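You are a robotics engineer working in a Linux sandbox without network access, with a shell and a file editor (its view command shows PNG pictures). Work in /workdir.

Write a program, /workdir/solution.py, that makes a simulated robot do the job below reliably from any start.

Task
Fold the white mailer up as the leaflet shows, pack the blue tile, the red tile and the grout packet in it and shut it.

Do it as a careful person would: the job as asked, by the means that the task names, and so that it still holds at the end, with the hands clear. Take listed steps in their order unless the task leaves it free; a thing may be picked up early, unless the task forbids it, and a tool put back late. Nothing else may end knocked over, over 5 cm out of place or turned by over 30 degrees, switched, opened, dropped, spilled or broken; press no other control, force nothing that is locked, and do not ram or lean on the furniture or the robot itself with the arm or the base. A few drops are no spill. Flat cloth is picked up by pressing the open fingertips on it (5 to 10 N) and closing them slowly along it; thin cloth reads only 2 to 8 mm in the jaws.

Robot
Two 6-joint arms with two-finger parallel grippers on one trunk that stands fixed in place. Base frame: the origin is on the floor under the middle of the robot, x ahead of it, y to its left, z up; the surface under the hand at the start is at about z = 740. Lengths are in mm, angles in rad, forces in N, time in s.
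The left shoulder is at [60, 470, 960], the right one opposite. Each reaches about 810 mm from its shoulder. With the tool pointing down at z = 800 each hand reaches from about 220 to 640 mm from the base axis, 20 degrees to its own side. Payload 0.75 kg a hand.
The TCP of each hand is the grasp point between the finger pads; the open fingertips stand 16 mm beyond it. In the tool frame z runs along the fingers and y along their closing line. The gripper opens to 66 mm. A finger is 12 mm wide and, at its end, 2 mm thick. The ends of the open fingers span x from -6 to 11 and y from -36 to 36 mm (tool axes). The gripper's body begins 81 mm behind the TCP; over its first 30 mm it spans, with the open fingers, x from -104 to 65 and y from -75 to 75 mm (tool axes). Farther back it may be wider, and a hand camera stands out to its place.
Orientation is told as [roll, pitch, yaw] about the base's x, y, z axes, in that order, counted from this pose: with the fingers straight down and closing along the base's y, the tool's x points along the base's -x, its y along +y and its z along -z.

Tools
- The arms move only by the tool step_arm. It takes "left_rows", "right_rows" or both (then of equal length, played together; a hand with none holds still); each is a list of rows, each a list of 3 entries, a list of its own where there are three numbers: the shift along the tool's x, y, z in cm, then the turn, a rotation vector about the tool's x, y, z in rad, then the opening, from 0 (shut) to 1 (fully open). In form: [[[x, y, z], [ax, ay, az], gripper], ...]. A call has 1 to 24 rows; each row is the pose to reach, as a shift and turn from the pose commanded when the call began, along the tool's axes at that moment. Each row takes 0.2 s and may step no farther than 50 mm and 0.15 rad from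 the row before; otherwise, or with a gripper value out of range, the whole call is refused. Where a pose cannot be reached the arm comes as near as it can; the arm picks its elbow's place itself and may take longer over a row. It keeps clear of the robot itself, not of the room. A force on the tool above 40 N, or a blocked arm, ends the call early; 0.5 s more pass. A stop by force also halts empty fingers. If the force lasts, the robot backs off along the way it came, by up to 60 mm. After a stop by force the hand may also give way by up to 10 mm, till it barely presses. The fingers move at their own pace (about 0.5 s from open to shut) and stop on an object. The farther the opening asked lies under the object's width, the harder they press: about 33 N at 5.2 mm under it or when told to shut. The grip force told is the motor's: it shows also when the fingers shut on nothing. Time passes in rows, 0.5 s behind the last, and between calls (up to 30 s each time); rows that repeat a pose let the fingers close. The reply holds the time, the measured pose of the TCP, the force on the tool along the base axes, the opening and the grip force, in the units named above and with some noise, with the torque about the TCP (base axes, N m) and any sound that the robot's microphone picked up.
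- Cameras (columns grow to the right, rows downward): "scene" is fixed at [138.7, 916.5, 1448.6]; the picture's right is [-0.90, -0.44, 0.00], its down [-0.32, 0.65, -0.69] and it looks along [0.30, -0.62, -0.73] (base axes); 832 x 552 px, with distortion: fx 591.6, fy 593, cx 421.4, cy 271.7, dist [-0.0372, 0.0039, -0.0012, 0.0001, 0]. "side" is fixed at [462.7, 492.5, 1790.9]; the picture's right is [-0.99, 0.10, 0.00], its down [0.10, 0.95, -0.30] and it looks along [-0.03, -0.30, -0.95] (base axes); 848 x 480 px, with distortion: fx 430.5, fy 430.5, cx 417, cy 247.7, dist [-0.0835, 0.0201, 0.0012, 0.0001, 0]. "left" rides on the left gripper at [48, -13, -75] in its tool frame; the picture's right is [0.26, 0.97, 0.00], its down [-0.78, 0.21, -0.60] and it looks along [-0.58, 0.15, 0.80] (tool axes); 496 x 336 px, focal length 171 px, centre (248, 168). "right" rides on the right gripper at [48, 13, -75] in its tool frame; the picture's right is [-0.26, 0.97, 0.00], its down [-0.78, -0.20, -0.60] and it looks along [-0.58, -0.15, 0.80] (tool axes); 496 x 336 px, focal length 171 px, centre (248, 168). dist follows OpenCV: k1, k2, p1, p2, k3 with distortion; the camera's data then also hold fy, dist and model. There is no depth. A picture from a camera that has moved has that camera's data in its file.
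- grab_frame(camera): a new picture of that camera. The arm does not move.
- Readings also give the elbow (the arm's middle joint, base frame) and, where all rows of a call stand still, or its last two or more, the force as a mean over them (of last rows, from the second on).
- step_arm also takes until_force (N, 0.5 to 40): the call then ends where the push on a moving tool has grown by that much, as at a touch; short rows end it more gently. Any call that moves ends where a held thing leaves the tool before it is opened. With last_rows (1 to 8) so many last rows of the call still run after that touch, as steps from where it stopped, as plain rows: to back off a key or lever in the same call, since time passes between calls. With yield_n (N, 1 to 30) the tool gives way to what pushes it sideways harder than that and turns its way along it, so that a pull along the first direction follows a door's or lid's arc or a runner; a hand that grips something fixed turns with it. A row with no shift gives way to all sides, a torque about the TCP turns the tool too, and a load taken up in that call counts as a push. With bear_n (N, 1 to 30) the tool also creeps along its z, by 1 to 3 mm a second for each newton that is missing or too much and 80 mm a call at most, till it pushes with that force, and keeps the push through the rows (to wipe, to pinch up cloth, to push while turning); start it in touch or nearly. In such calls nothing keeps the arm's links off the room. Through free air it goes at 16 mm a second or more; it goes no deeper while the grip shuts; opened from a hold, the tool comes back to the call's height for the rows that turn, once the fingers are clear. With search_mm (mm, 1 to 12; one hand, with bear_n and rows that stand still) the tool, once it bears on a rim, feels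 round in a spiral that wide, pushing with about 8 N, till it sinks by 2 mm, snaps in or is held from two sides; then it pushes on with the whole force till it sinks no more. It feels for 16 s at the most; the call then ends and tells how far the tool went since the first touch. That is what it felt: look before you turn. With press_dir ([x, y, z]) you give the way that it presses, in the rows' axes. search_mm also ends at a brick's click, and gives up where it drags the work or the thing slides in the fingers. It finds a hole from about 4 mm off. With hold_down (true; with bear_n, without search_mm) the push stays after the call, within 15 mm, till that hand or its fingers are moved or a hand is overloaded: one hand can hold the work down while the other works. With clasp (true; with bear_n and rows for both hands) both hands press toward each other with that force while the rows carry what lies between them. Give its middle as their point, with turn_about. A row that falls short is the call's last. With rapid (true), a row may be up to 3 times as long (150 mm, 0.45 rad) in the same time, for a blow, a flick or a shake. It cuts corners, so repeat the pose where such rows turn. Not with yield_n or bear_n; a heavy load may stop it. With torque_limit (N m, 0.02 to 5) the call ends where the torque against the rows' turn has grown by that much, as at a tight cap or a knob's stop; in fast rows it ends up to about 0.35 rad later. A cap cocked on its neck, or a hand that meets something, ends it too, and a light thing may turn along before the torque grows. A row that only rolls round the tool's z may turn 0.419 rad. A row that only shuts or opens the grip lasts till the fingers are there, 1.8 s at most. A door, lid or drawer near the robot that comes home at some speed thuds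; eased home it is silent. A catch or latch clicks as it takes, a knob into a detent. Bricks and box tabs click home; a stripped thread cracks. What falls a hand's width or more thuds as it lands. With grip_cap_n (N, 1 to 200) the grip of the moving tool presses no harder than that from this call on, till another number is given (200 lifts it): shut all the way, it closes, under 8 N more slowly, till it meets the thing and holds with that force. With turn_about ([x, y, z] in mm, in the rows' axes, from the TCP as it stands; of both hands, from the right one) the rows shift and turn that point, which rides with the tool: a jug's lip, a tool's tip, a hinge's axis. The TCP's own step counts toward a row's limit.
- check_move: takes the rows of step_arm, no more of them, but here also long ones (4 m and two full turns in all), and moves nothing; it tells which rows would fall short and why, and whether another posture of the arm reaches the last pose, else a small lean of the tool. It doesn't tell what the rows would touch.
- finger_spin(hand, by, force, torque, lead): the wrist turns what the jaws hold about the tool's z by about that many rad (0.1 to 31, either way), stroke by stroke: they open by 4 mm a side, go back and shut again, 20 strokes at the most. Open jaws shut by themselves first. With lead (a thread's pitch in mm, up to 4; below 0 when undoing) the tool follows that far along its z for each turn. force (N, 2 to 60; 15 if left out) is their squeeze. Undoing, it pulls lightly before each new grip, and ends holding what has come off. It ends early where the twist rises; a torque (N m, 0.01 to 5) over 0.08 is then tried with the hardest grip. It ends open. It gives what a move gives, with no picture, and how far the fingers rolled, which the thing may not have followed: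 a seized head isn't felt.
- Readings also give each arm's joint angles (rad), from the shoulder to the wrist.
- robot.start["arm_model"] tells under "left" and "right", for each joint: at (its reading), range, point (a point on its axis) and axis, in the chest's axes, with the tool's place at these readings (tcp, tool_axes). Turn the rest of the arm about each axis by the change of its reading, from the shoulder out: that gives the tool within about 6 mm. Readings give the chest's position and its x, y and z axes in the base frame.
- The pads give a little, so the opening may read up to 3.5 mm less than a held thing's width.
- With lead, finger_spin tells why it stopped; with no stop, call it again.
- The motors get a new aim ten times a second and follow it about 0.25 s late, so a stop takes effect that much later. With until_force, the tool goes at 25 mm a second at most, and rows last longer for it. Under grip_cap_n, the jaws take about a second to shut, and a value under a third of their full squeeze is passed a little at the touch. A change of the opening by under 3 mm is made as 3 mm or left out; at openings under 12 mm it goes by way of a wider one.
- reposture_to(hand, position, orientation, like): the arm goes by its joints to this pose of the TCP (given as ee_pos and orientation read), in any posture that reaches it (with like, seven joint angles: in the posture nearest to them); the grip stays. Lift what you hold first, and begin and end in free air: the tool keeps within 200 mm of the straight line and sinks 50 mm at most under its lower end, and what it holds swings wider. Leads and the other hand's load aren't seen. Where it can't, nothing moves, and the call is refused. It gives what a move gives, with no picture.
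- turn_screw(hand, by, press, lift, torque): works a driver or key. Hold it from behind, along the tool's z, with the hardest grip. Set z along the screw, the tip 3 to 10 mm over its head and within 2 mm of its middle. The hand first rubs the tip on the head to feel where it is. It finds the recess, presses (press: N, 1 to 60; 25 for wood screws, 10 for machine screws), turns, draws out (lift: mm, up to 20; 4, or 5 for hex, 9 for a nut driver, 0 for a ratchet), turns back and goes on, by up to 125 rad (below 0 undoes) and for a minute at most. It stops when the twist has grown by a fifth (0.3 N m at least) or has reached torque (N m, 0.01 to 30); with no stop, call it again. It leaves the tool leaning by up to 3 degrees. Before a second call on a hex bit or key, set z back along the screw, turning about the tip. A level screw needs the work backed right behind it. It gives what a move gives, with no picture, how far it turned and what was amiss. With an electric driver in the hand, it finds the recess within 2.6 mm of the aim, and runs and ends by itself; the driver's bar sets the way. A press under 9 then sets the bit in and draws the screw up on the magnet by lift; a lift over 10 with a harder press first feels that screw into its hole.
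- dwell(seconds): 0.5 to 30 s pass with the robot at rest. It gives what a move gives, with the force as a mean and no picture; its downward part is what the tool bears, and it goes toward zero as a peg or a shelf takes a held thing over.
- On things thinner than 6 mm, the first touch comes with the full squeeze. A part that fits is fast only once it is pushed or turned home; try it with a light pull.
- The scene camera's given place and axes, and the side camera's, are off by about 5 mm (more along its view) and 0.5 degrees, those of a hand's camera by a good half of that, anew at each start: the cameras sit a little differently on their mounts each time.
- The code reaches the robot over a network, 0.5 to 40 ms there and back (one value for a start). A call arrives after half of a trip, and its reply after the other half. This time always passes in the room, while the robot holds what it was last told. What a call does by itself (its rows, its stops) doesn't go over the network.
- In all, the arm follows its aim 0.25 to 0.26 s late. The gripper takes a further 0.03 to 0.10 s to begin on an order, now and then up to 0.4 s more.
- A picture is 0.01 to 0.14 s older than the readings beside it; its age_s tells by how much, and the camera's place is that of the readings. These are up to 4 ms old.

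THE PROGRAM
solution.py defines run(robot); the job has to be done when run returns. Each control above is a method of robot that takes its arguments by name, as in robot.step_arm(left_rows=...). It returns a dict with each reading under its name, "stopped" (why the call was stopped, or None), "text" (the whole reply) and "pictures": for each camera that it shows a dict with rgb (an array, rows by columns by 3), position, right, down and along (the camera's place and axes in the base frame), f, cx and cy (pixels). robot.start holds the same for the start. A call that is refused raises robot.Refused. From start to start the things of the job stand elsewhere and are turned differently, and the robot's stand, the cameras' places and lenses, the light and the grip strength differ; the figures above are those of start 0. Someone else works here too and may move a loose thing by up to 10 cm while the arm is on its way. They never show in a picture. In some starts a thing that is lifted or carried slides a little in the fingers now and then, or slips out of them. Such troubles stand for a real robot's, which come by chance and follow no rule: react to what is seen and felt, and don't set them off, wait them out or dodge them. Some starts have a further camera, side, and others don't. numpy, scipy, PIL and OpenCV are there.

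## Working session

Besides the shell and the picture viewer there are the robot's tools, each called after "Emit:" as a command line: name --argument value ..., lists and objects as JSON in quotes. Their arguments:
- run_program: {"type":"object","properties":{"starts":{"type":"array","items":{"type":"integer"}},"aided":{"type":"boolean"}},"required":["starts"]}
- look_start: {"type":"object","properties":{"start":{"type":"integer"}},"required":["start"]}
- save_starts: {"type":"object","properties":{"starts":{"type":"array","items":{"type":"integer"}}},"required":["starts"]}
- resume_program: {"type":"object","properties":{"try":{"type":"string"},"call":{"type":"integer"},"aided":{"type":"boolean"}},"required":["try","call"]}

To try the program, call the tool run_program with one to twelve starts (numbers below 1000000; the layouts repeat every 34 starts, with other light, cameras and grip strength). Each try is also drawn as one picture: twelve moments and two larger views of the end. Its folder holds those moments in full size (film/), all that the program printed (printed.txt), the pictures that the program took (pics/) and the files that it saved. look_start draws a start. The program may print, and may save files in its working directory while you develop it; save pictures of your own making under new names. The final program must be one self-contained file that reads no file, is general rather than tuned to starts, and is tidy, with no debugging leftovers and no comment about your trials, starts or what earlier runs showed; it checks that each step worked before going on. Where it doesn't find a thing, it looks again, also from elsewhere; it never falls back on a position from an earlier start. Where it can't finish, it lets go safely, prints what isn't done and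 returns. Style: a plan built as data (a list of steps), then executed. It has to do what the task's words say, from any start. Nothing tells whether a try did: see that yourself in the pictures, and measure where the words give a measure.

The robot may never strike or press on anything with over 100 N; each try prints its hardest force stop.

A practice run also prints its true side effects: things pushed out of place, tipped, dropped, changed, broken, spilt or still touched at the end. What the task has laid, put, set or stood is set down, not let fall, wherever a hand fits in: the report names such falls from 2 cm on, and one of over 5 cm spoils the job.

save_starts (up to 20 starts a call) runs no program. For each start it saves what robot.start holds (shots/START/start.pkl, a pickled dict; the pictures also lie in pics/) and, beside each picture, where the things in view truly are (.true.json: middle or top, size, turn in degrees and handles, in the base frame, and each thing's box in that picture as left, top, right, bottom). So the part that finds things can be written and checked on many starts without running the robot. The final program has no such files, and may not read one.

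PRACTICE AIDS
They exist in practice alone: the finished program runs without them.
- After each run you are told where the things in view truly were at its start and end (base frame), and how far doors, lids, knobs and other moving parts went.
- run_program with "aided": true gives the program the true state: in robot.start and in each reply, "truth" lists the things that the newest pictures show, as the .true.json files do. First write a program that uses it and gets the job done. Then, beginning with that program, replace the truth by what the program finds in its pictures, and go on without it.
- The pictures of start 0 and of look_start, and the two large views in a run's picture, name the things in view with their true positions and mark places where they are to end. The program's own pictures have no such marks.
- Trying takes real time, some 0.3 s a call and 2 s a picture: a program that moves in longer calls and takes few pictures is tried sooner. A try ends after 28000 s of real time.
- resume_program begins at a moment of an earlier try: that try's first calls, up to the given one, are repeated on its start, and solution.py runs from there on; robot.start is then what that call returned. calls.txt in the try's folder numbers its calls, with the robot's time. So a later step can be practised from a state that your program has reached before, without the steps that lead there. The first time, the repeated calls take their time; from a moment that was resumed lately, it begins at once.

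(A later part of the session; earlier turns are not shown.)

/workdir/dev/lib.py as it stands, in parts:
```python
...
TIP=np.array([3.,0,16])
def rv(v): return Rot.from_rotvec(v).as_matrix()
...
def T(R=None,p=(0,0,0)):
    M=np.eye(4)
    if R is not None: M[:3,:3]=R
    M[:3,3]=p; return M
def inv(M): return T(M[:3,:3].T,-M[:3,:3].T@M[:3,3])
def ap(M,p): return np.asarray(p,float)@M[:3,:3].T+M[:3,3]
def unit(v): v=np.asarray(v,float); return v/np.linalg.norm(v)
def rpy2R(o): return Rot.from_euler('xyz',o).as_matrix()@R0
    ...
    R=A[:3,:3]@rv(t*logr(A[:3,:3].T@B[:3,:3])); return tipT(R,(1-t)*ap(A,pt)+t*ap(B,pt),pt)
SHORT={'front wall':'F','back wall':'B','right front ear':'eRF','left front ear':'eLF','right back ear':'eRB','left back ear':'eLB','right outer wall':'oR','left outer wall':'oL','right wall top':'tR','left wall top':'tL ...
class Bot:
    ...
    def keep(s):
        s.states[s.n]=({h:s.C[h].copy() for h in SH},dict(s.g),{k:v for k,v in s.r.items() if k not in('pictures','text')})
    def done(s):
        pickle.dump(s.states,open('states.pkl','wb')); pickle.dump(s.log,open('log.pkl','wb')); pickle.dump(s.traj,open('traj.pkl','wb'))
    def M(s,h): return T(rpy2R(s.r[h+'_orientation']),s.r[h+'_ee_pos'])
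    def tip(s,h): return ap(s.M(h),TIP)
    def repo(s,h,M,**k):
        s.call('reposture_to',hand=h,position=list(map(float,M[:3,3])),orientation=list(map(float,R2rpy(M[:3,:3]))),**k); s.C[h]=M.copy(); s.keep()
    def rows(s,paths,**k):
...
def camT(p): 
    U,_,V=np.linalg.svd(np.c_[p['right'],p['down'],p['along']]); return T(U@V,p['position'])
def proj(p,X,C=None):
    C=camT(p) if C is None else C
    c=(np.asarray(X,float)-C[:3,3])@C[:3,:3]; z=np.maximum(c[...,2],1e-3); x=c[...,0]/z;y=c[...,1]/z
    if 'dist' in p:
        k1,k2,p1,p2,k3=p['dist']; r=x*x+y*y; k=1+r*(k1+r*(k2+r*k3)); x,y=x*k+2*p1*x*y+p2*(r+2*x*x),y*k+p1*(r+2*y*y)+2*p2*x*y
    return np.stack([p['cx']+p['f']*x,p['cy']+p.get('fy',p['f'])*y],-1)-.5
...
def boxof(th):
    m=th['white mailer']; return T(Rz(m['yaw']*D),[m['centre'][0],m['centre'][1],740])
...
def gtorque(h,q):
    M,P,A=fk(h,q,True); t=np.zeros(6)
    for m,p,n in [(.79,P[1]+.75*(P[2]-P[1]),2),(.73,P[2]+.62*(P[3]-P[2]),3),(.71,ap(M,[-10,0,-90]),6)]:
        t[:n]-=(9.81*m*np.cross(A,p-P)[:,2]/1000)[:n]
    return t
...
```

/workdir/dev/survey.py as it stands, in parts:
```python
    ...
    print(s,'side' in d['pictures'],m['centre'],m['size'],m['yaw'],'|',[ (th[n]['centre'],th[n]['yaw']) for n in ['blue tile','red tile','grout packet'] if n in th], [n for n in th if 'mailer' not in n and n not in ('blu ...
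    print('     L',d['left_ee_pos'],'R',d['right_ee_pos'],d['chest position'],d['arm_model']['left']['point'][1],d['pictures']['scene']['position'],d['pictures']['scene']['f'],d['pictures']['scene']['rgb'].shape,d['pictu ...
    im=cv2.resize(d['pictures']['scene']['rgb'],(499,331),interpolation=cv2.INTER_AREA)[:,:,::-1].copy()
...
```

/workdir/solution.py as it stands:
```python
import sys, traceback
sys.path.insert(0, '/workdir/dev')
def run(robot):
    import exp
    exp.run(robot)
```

```bash
cd /workdir/dev
cat > vis.py <<'E'
from lib import *
HALF=0.8
def _mirror(poly,su,sv=1): return [(su*u,sv*v) for u,v in poly]
def _both(half): return half+_mirror(half,-1)[::-1]
def build():
    P={'floor':(None,None,None,[(-95.75,-61),(95.75,-61),(95.75,61),(-95.75,61)])}
    P['F']=('floor',(0,-61),(-1,0),_both([(93.4,-61),(93.4,-129),(10.5,-129),(8.5,-122.8),(3.5,-119)]))
    P['B']=('floor',(0,61),(1,0),_both([(93.4,61),(93.4,129)]))
    P['lid']=('B',(0,129),(1,0),_both([(87.5,129),(87.5,248.2)]))
    P['tuck']=('lid',(0,248.2),(1,0),_both([(83.7,248.2),(83.7,289),(80.8,300),(72.5,308.8),(61,312)]))
    for s,n in ((1,'R'),(-1,'L')):
        P['o'+n]=('floor',(s*95.75,0),(0,-s),_mirror([(95.75,-61.7),(163.8,-61.7),(163.8,61.7),(95.75,61.7)],s))
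        P['t'+n]=('o'+n,(s*163.8,0),(0,-s),_mirror([(163.8,-59.3),(168.7,-59.2),(168.7,59.2),(163.8,59.3)],s))
        P['i'+n]=('t'+n,(s*168.7,0),(0,-s),_mirror([(168.7,-59.2),(235,-55.8),(235,-44.5),(236.6,-43),(236.6,-22),(235,-20.5),(235,20.5),(236.6,22),(236.6,43),(235,44.5),(235,55.8),(168.7,59.2)],s))
        P['w'+n]=('lid',(s*87.5,0),(0,-s),_mirror([(87.5,131.5),(96,131.8),(107,135.5),(116,141.5),(126,150.5),(138,166.5),(147.6,182),(147.6,223),(87.5,244.3)],s))
        for t,w in ((-1,'F'),(1,'B')):
            P['e'+n+w]=(w,(s*93.4,0),(0,-s),_mirror([(93.4,63),(147,63.3),(150.6,68),(150.6,111.7),(125,125.3),(93.4,127.5)],s,t))
    return P
PAN=build(); NAMES=list(PAN); HINGES=NAMES[1:]; IDX={n:i for i,n in enumerate(NAMES)}
ANC=np.zeros((17,16),bool)
for n in HINGES:
    m=n
    while m!='floor': ANC[IDX[n],IDX[m]-1]=True; m=PAN[m][0]
def frames(B,ang):
    F={'floor':B@T(None,[0,0,HALF])}
    for n in HINGES:
        par,pv,ax,_=PAN[n]; R=rv(np.array([*ax,0.])*ang.get(n,0)*D); p=np.array([*pv,0.]); F[n]=F[par]@T(R,p-R@p)
    return F
LABEL=np.full((1000,1000),-1,np.int8)
for n in NAMES:
    m=np.zeros((1000,1000),np.uint8); cv2.fillPoly(m,[np.round((np.array(PAN[n][3])+[250,150])*2*16).astype(np.int32)],1,shift=4); LABEL[m>0]=IDX[n]
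def label(uv):
    i=np.clip(np.round((uv+[250,150])*2),0,999).astype(int); return LABEL[i[...,1],i[...,0]]
def samples(step=4.):
    out=[]
    for n in NAMES:
        poly=np.array(PAN[n][3],float); sg=np.sign(cv2.contourArea(poly.astype(np.float32),True))
        for a,b in zip(poly,np.roll(poly,-1,0)):
            l=np.linalg.norm(b-a)
            if l<5: continue
            t=(b-a)/l; o=sg*np.array([t[1],-t[0]]); k=max(1,int(l/step))
            for f in (np.arange(k)+.5)/k:
                p=a+f*(b-a); nb=label(p+o*2.2)
                if nb>=0 and PAN[NAMES[nb]][0]==n: continue
                crease=nb>=0 and NAMES[nb]==PAN[n][0]
                out.append((IDX[n],*p,*t,*o,1 if crease else 0))
    for su in (1,-1):
        for sv in (1,-1):
            for v in (23,28,33,38,42): out.append((0,su*91.2,sv*v,0,1,1,0,2))
            out.append((0,su*91.2,sv*19.7,1,0,0,sv,3)); out.append((0,su*91.2,sv*45,1,0,0,-sv,3))
    o=np.array(out); z=np.zeros((len(o),1))
    return o[:,0].astype(int),np.c_[o[:,1:3],z],np.c_[o[:,3:5],z],np.c_[o[:,5:7],z],o[:,7].astype(int)
S_PAN,S_P,S_T,S_O,S_KIND=samples()
FING=[(16,-1.8,7.8,1),(-10,-9.5,11.5,13),(-36,-17.3,15.5,23.5),(-44,-19.8,23,26),(-50,-21.5,25.5,27.2),(-56,-22,23.5,27.2),(-59,-19.6,18.6,27.2),(-80,-19.6,18.6,27.2)]
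def finger_rings(g,s): return [np.array([(x,s*(g/2+y),z) for x in (a,b) for y in (.106*(16-max(z,-60)),o)]) for z,a,b,o in FING]
def finger_mask(p,mount,g,grow=5):
    m=np.zeros(p['rgb'].shape[:2],np.uint8)
    for s in (1,-1):
        r=finger_rings(g,s)
        for a,b in zip(r,r[1:]): cv2.fillConvexPoly(m,cv2.convexHull(np.clip(proj(p,np.r_[a,b],mount),-5e3,5e3).round().astype(np.int32)),1)
    return cv2.dilate(m,cv2.getStructuringElement(cv2.MORPH_ELLIPSE,(2*grow+1,)*2))>0
def cast(Fs,eye,X):
    """ray parameter (1 at X) at which the rays eye->X meet each panel"""
    e=np.einsum('pji,pj->pi',Fs[:,:3,:3],eye-Fs[:,:3,3]); d=np.einsum('pji,nj->pni',Fs[:,:3,:3],X-eye)
    t=-e[:,None,2]/np.where(abs(d[...,2])<1e-9,1e-9,d[...,2]); hit=label(e[:,None,:2]+t[...,None]*d[...,:2])==np.arange(17)[:,None]
    return np.where(hit&(t>0),t,np.inf)
def edges(p,C,F,mask=None):
    Fs=np.array([F[n] for n in NAMES]); R=Fs[S_PAN,:3,:3]; eye=C[:3,3]
    rot=lambda v:np.einsum('nij,nj->ni',R,v)
    X=rot(S_P)+Fs[S_PAN,:3,3]; t=rot(S_T); o=rot(S_O); nrm=R[:,:,2]
    ray=X-eye; dist=np.linalg.norm(ray,axis=1); ray/=dist[:,None]
    side=np.cross(t,ray); sl=np.linalg.norm(side,axis=1); side/=np.maximum(sl,1e-6)[:,None]; side*=np.where((side*o).sum(1)<0,-1,1)[:,None]
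    X=X-HALF*nrm*np.sign((nrm*ray).sum(1))[:,None]
    px=proj(p,X,C); tt=proj(p,X+t*.5,C)-px; tt/=np.maximum(np.linalg.norm(tt,axis=1),1e-9)[:,None]; n=np.c_[tt[:,1],-tt[:,0]]
    n*=np.sign(((proj(p,X+side*.5,C)-px)*n).sum(1))[:,None]
    H,W=p['rgb'].shape[:2]
    ok=(ray@C[:3,2]>.35)&(px[:,0]>3)&(px[:,0]<W-4)&(px[:,1]>3)&(px[:,1]<H-4)&(sl>.25)
    if mask is not None: ok[ok]=~mask[px[ok,1].round().astype(int),px[ok,0].round().astype(int)]
    i=np.nonzero(ok)[0]; off=side[i]*np.maximum(2.5*dist[i]/p['f'],2.5)[:,None]; hid=np.zeros(len(i),bool)
    for k in (-1,0,1):
        c=cast(Fs,eye,X[i]+k*off); c[S_PAN[i],np.arange(len(i))]=np.inf; gap=(c.min(0)-1)*dist[i]; hid|=gap<-(9 if k else 2.5)
    kind=S_KIND[i].copy(); kind[(kind==0)&np.isfinite(gap)]=4; hid|=(kind==4)&(gap<3)
    a=np.array([0]+[abs(F[h][:3,2]@F[PAN[h][0]][:3,2]) for h in HINGES]); hid|=(kind==1)&(a[S_PAN[i]]>.85)
    kind[kind==3]=0
    i=i[~hid]; return i,X[i],px[i],n[i],kind[~hid]
def grey(p):
    if 'grey' not in p: p['grey']=np.log(cv2.GaussianBlur(p['rgb'][:,:,1:].mean(2).astype(np.float32),(0,0),.6)+60)
    return p['grey']
def response(p,px,n,kind,reach):
    s=np.arange(-reach-2,reach+2.01,.5); t=np.c_[-n[:,1],n[:,0]]; pr=0
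    for k in (-1.5,0,1.5):
        m=(px[:,None]+s[None,:,None]*n[:,None]+k*t[:,None]).astype(np.float32); pr=pr+cv2.remap(grey(p),m[...,0],m[...,1],cv2.INTER_LINEAR,borderMode=cv2.BORDER_REPLICATE)/3
    lin=np.exp(pr); g=(lin[:,2:-6]-lin[:,6:-2])/200; val=(np.minimum(lin[:,:-8],lin[:,8:])-lin[:,4:-4])/200
    r=np.where((kind==0)[:,None],g,np.where((kind==2)[:,None],val,abs(g)))
    return s[4:-4],r
def fit(views,B,ang,sig_ang,sig_box=(5,5,.01,.01,.01,2),reaches=(16,12,8,6,4,3,2.5,2.5)):
    """views: dicts with pic, C (camera pose), pivot, sig (mm, deg), mask"""
    ang0=dict(ang); B0=B.copy(); nv=len(views); x=np.zeros(22+6*nv)
    sig=np.r_[sig_box[:3],np.array(sig_box[3:])*D,[max(sig_ang.get(h,0),.01)*D for h in HINGES],np.concatenate([[v['sig'][0]]*3+[v['sig'][1]*D]*3 for v in views])]
    def state():
        return T(rv(x[3:6])@B0[:3,:3],B0[:3,3]+x[:3]),{h:ang0.get(h,0)+x[6+k]/D for k,h in enumerate(HINGES)},[T(None,v['pivot']+x[22+6*k:25+6*k])@T(rv(x[25+6*k:28+6*k]))@T(None,-v['pivot'])@v['C'] for k,v in enumerate(views)]
    for reach in reaches:
        B,ang,Cs=state(); F=frames(B,ang); Js=[];cand=[];wts=[];ids=[]
        piv=np.array([ap(F[h],[*PAN[h][1],0]) for h in HINGES]); axs=np.array([F[h][:3,:3]@[*PAN[h][2],0] for h in HINGES])
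        for k,(v,C) in enumerate(zip(views,Cs)):
            i,X,px,n,kind=edges(v['pic'],C,F,v.get('mask'))
            if not len(i): continue
            s,r=response(v['pic'],px,n,kind,reach)
            pk=(r[:,1:-1]>=r[:,:-2])&(r[:,1:-1]>r[:,2:]); sub=.25*(r[:,:-2]-r[:,2:])/np.minimum(r[:,:-2]-2*r[:,1:-1]+r[:,2:],-1e-6)
            lo=np.where(kind==0,.06,.02)[:,None]
            w=pk*np.clip((r[:,1:-1]-lo)/(2.5*lo),0,1)*np.where(kind==0,1,.6)[:,None]
            top=np.argsort(-w-1e-3*r[:,1:-1],1)[:,:3]; cand.append(np.take_along_axis(s[1:-1]+sub*pk,top,1)); wts.append(np.take_along_axis(w,top,1))
            G=np.stack([((proj(v['pic'],X+e*.1,C)-px)*n).sum(1)*10 for e in np.eye(3)],1); J=np.zeros((len(i),len(x)))
            J[:,:3]=G; J[:,3:6]=np.cross(X-B[:3,3],G); J[:,6:22]=(np.cross(axs[None],X[:,None]-piv[None])*G[:,None]).sum(2)*ANC[S_PAN[i]]
            J[:,22+6*k:25+6*k]=-G; J[:,25+6*k:28+6*k]=-np.cross(X-v['pivot'],G); Js.append(J); ids.append(i)
        J=np.vstack(Js)*sig; c=np.vstack(cand); w=np.vstack(wts); d=np.zeros(len(x))
        for sc in np.geomspace(reach*.8,max(reach/5,.8),6):
            e=c-(J@d)[:,None]; q=w/(1+(e/sc)**2)**2; b=q.argmax(1); a=np.arange(len(b)); W=q[a,b]/(2+sc)**2
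            Hs=J.T@(J*W[:,None])+np.eye(len(x)); d=np.linalg.solve(Hs,J.T@(W*c[a,b])-x/sig)
        x+=d*sig
    B,ang,Cs=state(); good=(abs(e[a,b])<1.3)&(w[a,b]>.1)
    return dict(B=B,ang=ang,Cs=Cs,good=good,ids=np.concatenate(ids),sd=np.sqrt(np.diag(np.linalg.inv(Hs)))*sig,x=x,res=e[a,b])
def draw(p,C,B,ang,mask=None,sc=2):
    im=cv2.resize(p['rgb'][:,:,::-1],None,fx=sc,fy=sc,interpolation=cv2.INTER_CUBIC); i,X,px,n,kind=edges(p,C,frames(B,ang),mask)
    for q,k in zip(px,kind): cv2.circle(im,tuple(int(a) for a in ((q+.5)*sc-.5)*16),20,[(0,0,255),(255,0,0),(0,255,255),0,(0,200,0)][k],-1,cv2.LINE_AA,4)
    return im
def readT(r,h): return T(rpy2R(r[h+'_orientation']),r[h+'_ee_pos'])
def tile(ims,cols,name='a'):
    ims=ims+[ims[0]*0]*(-len(ims)%cols); cv2.imwrite(f'/workdir/view/{name}.png',np.vstack([np.hstack(ims[i:i+cols]) for i in range(0,len(ims),cols)]))
E
cat > t4.py <<'E'
from vis import *
import time
L=pickle.load(open('/workdir/runs/004_start1/log.pkl','rb'))
ims=[];out=[]
for e in L[1:36]:
    p=e['pic']; M=readT(e['r'],'left'); C=camT(p)@T(None,[-.9,1.3,1.9]); mask=finger_mask(p,inv(M)@C,e['r']['left_gripper_width']); B=boxof(e['th'])
    t=time.time(); v=dict(pic=p,C=C,pivot=ap(M,TIP),sig=(6,3),mask=mask)
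    r=fit([v],B,{},{},(.01,)*6,(24,16,12,8,6,4,3,2.5)); print(e['n'],r['x'][22:25],r['x'][25:]/D,r['sd'][22:25],r['good'].sum(),len(r['good']),round(time.time()-t,2)) if len(ims)<14 else 0
    ims.append(draw(p,r['Cs'][0],B,{},mask,1.3)); out.append((e,r,C))
tile(ims[:6],3); pickle.dump([(e['r'],e['C'],r,C) for e,r,C in out],open('cal4.pkl','wb'))
E
python3 t4.py
```

```text
6 [-7.8 -3.4 -0.9] [-2.9  1.3  2.1] [0.6 0.7 0.9] 97 99 0.03
8 [1.2 3.4 2.5] [-1.7 -1.5  3.1] [1.3 3.  1.5] 127 127 0.04
10 [1.8 0.4 0.9] [-1.  -1.5  3.4] [0.8 1.  0.8] 226 228 0.06
12 [-0.6 -2.5  0.1] [-1.8 -0.7  1.9] [2.5 3.2 2.6] 60 60 0.03
14 [0.5 0.2 2.3] [-1.1 -1.5  2.2] [4.3 4.4 4.4] 22 25 0.02
16 [2.1 0.8 2.8] [-1.  -1.   3.7] [1.8 2.9 3.6] 99 99 0.03
18 [ 0.3 -0.8 -2. ] [-2.2 -1.2  1.6] [3.7 1.4 3.1] 93 95 0.03
20 [-5.5 -3.6 -1.4] [-3.5  0.2  1.7] [0.8 0.8 0.8] 143 144 0.04
22 [ 2.  -0.4  2.2] [-1.4 -1.   2.9] [1.8 1.5 0.8] 117 119 0.04
24 [-0.7 -0.4 -0.6] [-2.2 -0.9  1.6] [3.2 1.  4.2] 45 52 0.02
26 [-0.8 -0.3 -1.9] [-1.6 -2.1  1.8] [1.7 2.2 2.3] 124 124 0.03
28 [-0.8 -2.1 -1.6] [-2.2  0.1  0.4] [4.7 4.7 5. ] 45 45 0.02
30 [-4.9 -3.3 -1. ] [-3.4  0.5  1.5] [1.5 1.3 1.6] 213 218 0.05
32 [-3.6 -3.1 -0. ] [-3.3 -0.3  1.8] [0.8 0.5 1. ] 99 101 0.03
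```

View /workdir/view/a.png

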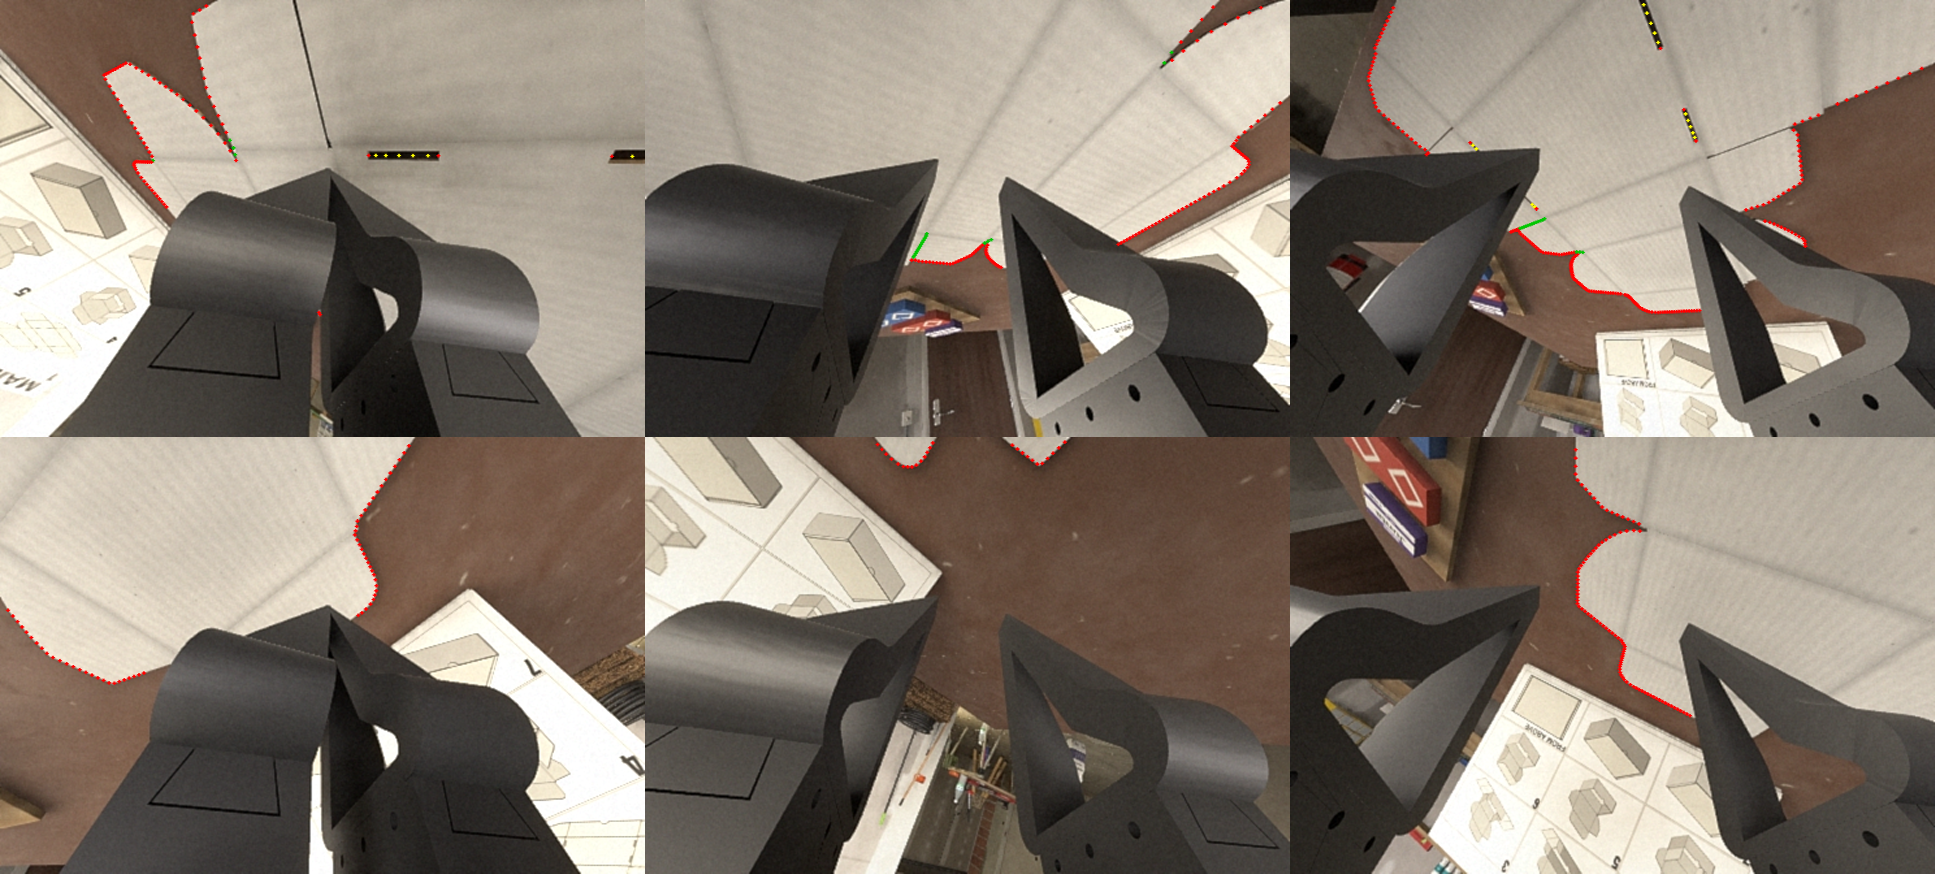

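```bash
cd /workdir/dev; sed -i 's/x=x,res=e\[a,b\])/x=x,res=e[a,b],info=(Hs-np.eye(len(x)))\/sig\/sig[:,None],sig=sig)/' vis.py; sed -i 's/sig=(6,3)/sig=(12,5)/' t4.py; python3 t4.py >/dev/null; cat > t5.py <<'E'
from vis import *
O=pickle.load(open('cal4.pkl','rb'))
def skew(p): return np.cross(np.eye(3),p)
rows=[]
for r,Cc,f,C in O:
    M=readT(r,'left'); q=ik('left',M); J=jac('left',q); g=gtorque('left',q); tip=ap(M,TIP); R=M[:3,:3]; _,P,A=fk('left',q,True)
    def frame(R,p): return np.block([[R,np.cross(R.T,tip-p).T],[np.zeros((3,3)),R]])
    sg=np.array([1,1,1,D,D,D])
    blk={'box':frame(np.eye(3),np.array([390,317,740]))*sg*[.5,.5,.3,.01,.01,.4],'tool':frame(R,tip)*sg*[3,3,3,3,3,3],'off':J*2*D,'flex':J*g/KP*1,'lash':J*np.tanh(g/.1)*.5*D,'gain':J*(q-[0,.3,1.5,0,1,0])*.01,
      'base':frame(np.eye(3),SH['left'])*sg*[3,3,3,.5,.5,.5],'fric':J*(q-ik('left',Cc['left']))*1,
      'sin':np.c_[J*np.sin(q),J*np.cos(q)]*.01,'sin2':np.c_[J*np.sin(2*q),J*np.cos(2*q)]*.005,
      'links':np.hstack([frame(Rz(q[0])@Ry(q[1]),P[2])*sg*[1,1,1,.3,.3,.3],frame(Rz(q[0])@Ry(q[1]+q[2]),P[3])*sg*[1,1,1,.3,.3,.3],frame(Rz(q[0])@Ry(q[1]+q[2])@Rz(q[3]),P[3])*sg*[1,1,1,.3,.3,.3]])}
    I=f['info'][22:,22:]*9+np.diag(1/f['sig'][22:]**2); cov=np.linalg.inv(I)+np.diag((sg*[.3,.3,.3,.1,.1,.1])**2); W=np.linalg.cholesky(np.linalg.inv(cov)).T
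    rows.append((blk,f['x'][22:],W,np.sqrt(np.diag(cov))[:3].max()))
np.set_printoptions(precision=2)
for use in ['box tool','box tool off','box tool off flex','box tool off flex lash','box tool off flex base','box tool off flex gain','box tool off flex fric','box tool off flex sin','box tool off flex links','box tool off flex lash base gain fric sin sin2 links']:
    u=use.split(); A=[np.hstack([b[k] for k in u]) for b,_,_,_ in rows]
    def sol(idx):
        X=np.vstack([rows[i][2]@A[i] for i in idx]); y=np.concatenate([rows[i][2]@rows[i][1] for i in idx]); c=np.linalg.solve(X.T@X+np.eye(X.shape[1]),X.T@y); return c,np.sqrt(np.mean((X@c-y)**2))
    c,chi=sol(range(len(rows)))
    loo=np.array([A[i]@sol([j for j in range(len(rows)) if j!=i])[0]-rows[i][1] for i in range(len(rows)) if rows[i][3]<.9])
    print(use,round(chi,2),len(loo),np.sqrt((loo**2).mean(0))/sg)
    if use in('box tool off flex lash',): print(c.reshape(-1,6))
E
python3 t5.py
```

```text
box tool 7.51 22 [2.71 2.07 1.97 1.69 1.56 0.63]
box tool off 0.92 22 [0.55 0.49 0.59 0.2  0.17 0.09]
box tool off flex 0.92 22 [0.55 0.5  0.61 0.18 0.18 0.08]
box tool off flex lash 0.91 22 [0.58 0.49 0.61 0.18 0.17 0.09]
[[-11.2    4.91   0.49  -2.3    0.71   1.31]
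 [  0.07   0.16   0.    -0.02   0.04  -0.26]
 [  0.09  -0.08  -0.01  -0.84  -1.    -0.17]
 [  0.     0.02   0.22   0.06  -0.2    0.12]
 [  0.    -0.02  -0.     0.12   0.12   0.13]]
box tool off flex base 0.59 22 [0.43 0.31 0.45 0.14 0.14 0.07]
box tool off flex gain 0.89 22 [0.41 0.45 0.64 0.18 0.19 0.15]
box tool off flex fric 0.89 22 [0.58 0.48 0.64 0.18 0.18 0.08]
box tool off flex sin 0.87 22 [0.46 0.46 0.63 0.18 0.21 0.14]
box tool off flex links 0.85 22 [0.37 0.55 0.63 0.16 0.16 0.08]
box tool off flex lash base gain fric sin sin2 links 0.46 22 [0.38 0.27 0.43 0.15 0.14 0.07]
```

```bash
cd /workdir/dev; cat > t6.py <<'E'
from vis import *
from scipy.optimize import least_squares
L=pickle.load(open('/workdir/runs/004_start1/log.pkl','rb'))
X=np.mean([inv(readT(e['r'],'left'))@camT(e['pic']) for e in L[:36]],0)@T(None,[-.9,1.3,1.9])
pics=[(dict(L[0]['pic'],rgb=np.mean([e['pic']['rgb'] for e in L[k:36:3]],0)),g) for k,g in ((0,66),(2,29.9))]
def lines(x):
    return [((x[0],0,16),(x[1],6.47,-45),.05,1),((x[2],x[3],16),(x[4],x[5],-10),.08,1),((x[0],0,16),(x[2],0,16),.2,.8),((x[6],8,-60),(x[6],8,-72),.1,1)]
def pts(x,g):
    P=[];Tn=[]
    for a,b,f0,f1 in lines(x):
        a=np.array(a,float);b=np.array(b,float)
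        for s in (1,-1):
            for f in np.linspace(f0,f1,10): P.append((a+f*(b-a)+[0,g/2,0])*[1,s,1]);Tn.append(unit(b-a)*[1,s,1])
    return np.array(P),np.array(Tn)
x=np.r_[-1.8,-20,7.8,1,11.5,13,-19.6,np.zeros(6)]
cam=lambda x:X@T(rv(x[10:]),x[7:10])
x0=x.copy()
for reach in (4,3,2,1.5):
    obs=[]
    for p,g in pics:
        P,Tn=pts(x,g); px=proj(p,P,cam(x)); t=proj(p,P+Tn*.1,cam(x))-px; t/=np.linalg.norm(t,axis=1)[:,None]; n=np.c_[t[:,1],-t[:,0]]
        s,r=response(p,px,n,np.ones(len(px)),reach); w=np.maximum(r-r.max(1)[:,None]*.6,0); d=(w*s).sum(1)/(w.sum(1)+1e-9); obs.append((px+d[:,None]*n,n,(px[:,1]<330)&(r.max(1)>.03)))
    f=lambda x:np.concatenate([(((proj(p,pts(x,g)[0],cam(x))-o)*n).sum(1))[ok] for (p,g),(o,n,ok) in zip(pics,obs)]+[x[10:]/.02,[x[0]+x[2]-6],(x-x0)[:7]*.05])
    s=least_squares(f,x,loss='cauchy',f_scale=.3); x=s.x
np.set_printoptions(precision=2); print(x,np.median(abs(s.fun)),np.mean(abs(s.fun)>.5))
E
python3 t6.py
```

```text
[ -1.78 -24.67   7.79   2.54  13.04  13.79 -19.48  -0.21   0.1   -0.27   0.     0.01   0.  ] 0.07721555976638665 0.0
```

```bash
cd /workdir/dev; cat > core.py <<'E'
"""Folds a roll-end mailer from its flat blank, packs it and shuts it."""

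import cv2
import numpy as np
from scipy.spatial.transform import Rotation

DEG = np.pi / 180
TABLE = 740.0

# ---------------------------------------------------------------- geometry


def turn(vector):
    return cv2.Rodrigues(np.array(vector, float))[0]


def turn_of(rotation):
    return Rotation.from_matrix(rotation).as_rotvec()


def about_y(angle):
    return turn([0, angle, 0])


def about_z(angle):
    return turn([0, 0, angle])


def pose(rotation=None, position=(0, 0, 0)):
    frame = np.eye(4)
    if rotation is not None:
        frame[:3, :3] = rotation
    frame[:3, 3] = position
    return frame


def inverse(frame):
    return pose(frame[:3, :3].T, -frame[:3, :3].T @ frame[:3, 3])


def place(frame, points):
    return np.asarray(points, float) @ frame[:3, :3].T + frame[:3, 3]


def nudge(twist, centre):
    """The motion that turns about a centre by twist[3:] and shifts it by twist[:3]."""
    rotation = turn(twist[3:])
    return pose(rotation, np.add(twist[:3], centre) - rotation @ centre)


def unit(vectors):
    vectors = np.asarray(vectors, float)
    return vectors / np.maximum(np.linalg.norm(vectors, axis=-1, keepdims=True), 1e-9)


def dot(a, b):
    return (a * b).sum(-1)


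def blend(a, b, share, point):
    """A pose between two others, with one point of the tool on a straight line."""
    rotation = a[:3, :3] @ turn(share * turn_of(a[:3, :3].T @ b[:3, :3]))
    return pose(rotation, (1 - share) * place(a, point) + share * place(b, point) - rotation @ point)


# -------------------------------------------------------------------- arms

DOWN = np.diag([-1.0, 1.0, -1.0])
TIP = np.array([3.0, 0.0, 16.0])
OPEN = 66.0
UPPER_ARM, ELBOW_SET, FOREARM, HAND = 305.85, 0.19595, 300.0, 199.74
LOWER = np.array([-3.054, -1.815, 0.035, -3.054, -1.832, -3.054])
UPPER = np.array([3.054, 1.221, 3.106, 3.054, 2.199, 3.054])
STIFFNESS = np.array([80.0, 265.0, 227.0, 78.0, 37.0, 10.4])
# Spread of an arm's errors: its foot, its joints' zeros, their give, the tool's seat.
ARM_SPREAD = np.r_[[4] * 3, [0.5 * DEG] * 3, np.array([0.7, 0.7, 1, 2.5, 2.5, 2.5]) * DEG,
                   [0.2] * 6, [0.7] * 3, [0.7 * DEG] * 3]
# Cuts through a finger: z, least x, greatest x and the outer face's y.
FINGER = [(16, -1.8, 7.8, 2.3), (-10, -11.6, 13, 13.6), (-34, -20.6, 17.5, 23), (-44, -24.3, 24, 26),
          (-50, -25, 26, 27.2), (-56, -23.5, 24, 27.2), (-59, -19.6, 18.6, 27.2), (-81, -19.6, 18.6, 27.2)]
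FINGER_EDGES = [((-2.92, 0.32, 12.95), (-24.67, 6.47, -45)), ((8.21, 3.44, 13.92), (13.04, 13.79, -10)),
                ((0.1, 0, 16), (5.9, 0, 16)), ((-19.48, 8, -61), (-19.48, 8, -72))]


def finger_cuts(opening, side):
    return [np.array([(x, side * (opening / 2 + y), z) for x in (least, most)
                      for y in (0.106 * (16 - max(z, -60)), outer)]) for z, least, most, outer in FINGER]


class Arm:
    """Kinematics of one arm, and a model of how its soft joints fall short."""

    def __init__(self, name, start):
        self.name = name
        self.shoulder = np.round(start["chest position"]) + start["arm_model"][name]["point"][1]
        self.q = np.array([0, 0, 1.5, 0, 1.5, 0])
        self.read(start)
        self.mount = inverse(self.forward(self.q)) @ camera_pose(start["pictures"][name])
        self.aim = self.q.copy()
        self.command = self.forward(self.q)
        self.heading = np.zeros(6)
        self.trim = np.zeros(6)
        self.opening = self.width

    def read(self, reply):
        rotation = Rotation.from_euler("xyz", reply[self.name + "_orientation"]).as_matrix() @ DOWN
        self.q = self.solve(pose(rotation, reply[self.name + "_ee_pos"]), getattr(self, "aim", self.q))
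        self.width = reply[self.name + "_gripper_width"]

    def links(self, q):
        """The tool's pose, and a point on and the direction of each joint's axis."""
        waist = about_z(q[0])
        elbow = self.shoulder + waist @ about_y(q[1] + ELBOW_SET)[:, 2] * UPPER_ARM
        forearm = waist @ about_y(q[1] + q[2])
        wrist = elbow + forearm[:, 2] * FOREARM
        rolled = forearm @ about_z(q[3])
        tool = rolled @ about_y(q[4]) @ about_z(q[5])
        return (pose(tool, wrist + tool[:, 2] * HAND),
                np.array([self.shoulder, self.shoulder, elbow, wrist, wrist, wrist]),
                np.array([waist[:, 2], waist[:, 1], waist[:, 1], forearm[:, 2], rolled[:, 1], tool[:, 2]]))

    def forward(self, q):
        return self.links(q)[0]

    def solve(self, tool, near):
        """Joint angles for a pose, with the wrist turned the way nearest to the given angles."""
        x, y, z = place(tool, [0, 0, -HAND]) - self.shoulder
        reach = np.clip(np.sqrt(x * x + y * y + z * z), 20, UPPER_ARM + FOREARM - 1e-3)
        lift = np.arccos((UPPER_ARM ** 2 + reach ** 2 - FOREARM ** 2) / (2 * UPPER_ARM * reach))
        bend = np.arccos((reach ** 2 - UPPER_ARM ** 2 - FOREARM ** 2) / (2 * UPPER_ARM * FOREARM))
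        arm = [np.arctan2(y, x), np.arctan2(np.hypot(x, y), z) - lift - ELBOW_SET, bend + ELBOW_SET]
        w = (about_z(arm[0]) @ about_y(arm[1] + arm[2])).T @ tool[:3, :3]
        options = [np.array(arm + [np.arctan2(s * w[1, 2], s * w[0, 2]), s * np.arccos(np.clip(w[2, 2], -1, 1)),
                                   np.arctan2(s * w[2, 1], -s * w[2, 0])]) for s in (1, -1)]
        return min(options, key=lambda q: np.abs(q - near).sum())

    def jacobian(self, q, point=TIP):
        tool, points, axes = self.links(q)
        return np.vstack([np.cross(axes, place(tool, point) - points).T, axes.T])

    def droop(self, q):
        """How far the arm's weight would turn each joint against its stiffness."""
        tool, points, axes = self.links(q)
        torque = np.zeros(6)
        for mass, centre, joints in ((0.79, 0.25 * points[1] + 0.75 * points[2], 2),
                                     (0.73, 0.38 * points[2] + 0.62 * points[3], 3),
                                     (0.71, place(tool, [-10, 0, -90]), 6)):
            lever = centre - points
            torque[:joints] += 9.81e-3 * mass * (axes[:, 1] * lever[:, 0] - axes[:, 0] * lever[:, 1])[:joints]
        return torque / STIFFNESS

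    def shortfall(self, q, heading):
        """Command minus reading, for joints that last moved the given ways."""
        droop = self.droop(q)
        friction = np.array([0.0008, 0.001 + 0.48 * abs(droop[1]), 0.0065, 0.0025, 0.0025, 0.002])
        return heading * friction - droop * [0, 0.75, 0.5, 0.68, 0.2, 0.6]

    def true_pose(self, q, errors):
        tool = self.forward(q + errors[6:12] + errors[12:18] * self.droop(q))
        return nudge(errors[:6], self.shoulder) @ tool @ nudge(errors[18:], TIP)

    def error_jacobian(self, q):
        """How each of the arm's errors shifts and turns the fingertips."""
        tool = self.forward(q)
        joints = self.jacobian(q)
        foot = np.eye(6)
        foot[:3, 3:] = np.cross(np.eye(3), place(tool, TIP) - self.shoulder).T
        return np.hstack([foot, joints, joints * self.droop(q), np.kron(np.eye(2), tool[:3, :3])])

    def joints_for(self, tool, errors, near):
        q = self.solve(inverse(nudge(errors[:6], self.shoulder)) @ tool @ inverse(nudge(errors[18:], TIP)), near)
        return q - errors[6:12] - errors[12:18] * self.droop(q)


# ---------------------------------------------------------------- pictures


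def camera_pose(picture):
    u, _, v = np.linalg.svd(np.c_[picture["right"], picture["down"], picture["along"]])
    return pose(u @ v, picture["position"])


def project(picture, camera, points):
    local = (np.asarray(points, float) - camera[:3, 3]) @ camera[:3, :3]
    depth = np.maximum(local[..., 2], 1e-3)
    x, y = local[..., 0] / depth, local[..., 1] / depth
    if "dist" in picture:
        k1, k2, p1, p2, k3 = picture["dist"]
        r = np.minimum(x * x + y * y, 2.5)
        k = 1 + r * (k1 + r * (k2 + r * k3))
        x, y = x * k + 2 * p1 * x * y + p2 * (r + 2 * x * x), y * k + p1 * (r + 2 * y * y) + 2 * p2 * x * y
    pixels = np.stack([picture["cx"] + picture["f"] * x, picture["cy"] + picture.get("fy", picture["f"]) * y], -1)
    return np.clip(pixels - 0.5, -2e4, 2e4)


def in_frame(picture, pixels, margin=3):
    size = np.array(picture["rgb"].shape[1::-1])
    return ((pixels > margin) & (pixels < size - 1 - margin)).all(-1)


def lookup(image, pixels):
    pixels = pixels.astype(np.float32)
    return cv2.remap(image, pixels[..., 0], pixels[..., 1], cv2.INTER_LINEAR, borderMode=cv2.BORDER_REPLICATE)


def hull_mask(picture, camera, solids, grow):
    """The pixels that a set of convex solids cover."""
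    mask = np.zeros(picture["rgb"].shape[:2], np.uint8)
    for corners in solids:
        if ((corners - camera[:3, 3]) @ camera[:3, 2]).min() > 1:
            cv2.fillConvexPoly(mask, cv2.convexHull(project(picture, camera, corners).round().astype(np.int32)), 1)
    return cv2.dilate(mask, cv2.getStructuringElement(cv2.MORPH_ELLIPSE, (2 * grow + 1,) * 2)) > 0


FALLING, STEP, GROOVE = range(3)


def edge_strength(grey, pixels, normals, kinds, reach):
    """Offsets along each normal, and how much the picture there looks like that kind of edge."""
    offsets = np.arange(-reach - 2, reach + 2.01, 0.5)
    along = normals[:, None, ::-1] * [-1.5, 1.5]
    across = pixels[:, None] + offsets[:, None] * normals[:, None]
    profile = sum(lookup(grey, across + k * along) for k in (-1, 0, 1)) / 600
    fall = profile[:, 2:-6] - profile[:, 6:-2]
    groove = np.minimum(profile[:, :-8], profile[:, 8:]) - profile[:, 4:-4]
    return offsets[4:-4], np.choose(kinds[:, None], [fall, np.abs(fall), groove])


def edge_candidates(grey, pixels, normals, kinds, reach):
    """For each point the offsets of the three likeliest edges, and their weights."""
    offsets, strength = edge_strength(grey, pixels, normals, kinds, reach)
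    before, here, after = strength[:, :-2], strength[:, 1:-1], strength[:, 2:]
    peak = (here >= before) & (here > after)
    fine = 0.25 * (before - after) / np.minimum(before - 2 * here + after, -1e-6)
    least = np.where(kinds == FALLING, 0.05, 0.02)[:, None]
    weight = peak * np.clip((here - least) / (2.5 * least), 0, 1) * np.where(kinds == FALLING, 1, 0.6)[:, None]
    best = np.argsort(-weight - 1e-3 * here, 1)[:, :3]
    return np.take_along_axis(offsets[1:-1] + fine * peak, best, 1), np.take_along_axis(weight, best, 1)


def robust_step(jacobian, offsets, weights, information, pull, reach):
    """One round of fitting to edge candidates under a Gaussian prior."""
    step = np.zeros(len(pull))
    rows = np.arange(len(offsets))
    for scale in np.geomspace(0.8 * reach, max(reach / 5, 0.8), 6):
        miss = offsets - (jacobian @ step)[:, None]
        fit = weights / (1 + (miss / scale) ** 2) ** 2
        best = fit.argmax(1)
        weight = fit[rows, best] / (1.5 * scale) ** 2
        normal = jacobian.T @ (jacobian * weight[:, None]) + information
        step = np.linalg.solve(normal, jacobian.T @ (weight * offsets[rows, best]) + pull)
    return step, normal, (np.abs(miss[rows, best]) < 1.3) & (weights[rows, best] > 0)


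def seat_camera(mount, pictures, opening):
    """Where a hand's camera truly sits, from the fingers' edges in its pictures."""
    picture = pictures[0]
    grey = np.mean([p["rgb"].mean(2) for p in pictures], 0).astype(np.float32)
    ends = np.array([(np.add(edge, [0, opening / 2, 0]) * [1, side, 1]) for edge in FINGER_EDGES for side in (1, -1)])
    points = np.concatenate([np.linspace(a, b, 12) for a, b in ends])
    tangents = np.repeat(unit(ends[:, 1] - ends[:, 0]), 12, 0)
    information = np.diag(1 / np.r_[[4.0] * 3, [0.5 * DEG] * 3] ** 2)

    def edges(camera):
        pixels = project(picture, camera, points)
        return pixels, unit(project(picture, camera, points + tangents) - pixels)[:, ::-1] * [1, -1]

    def refine(twist):
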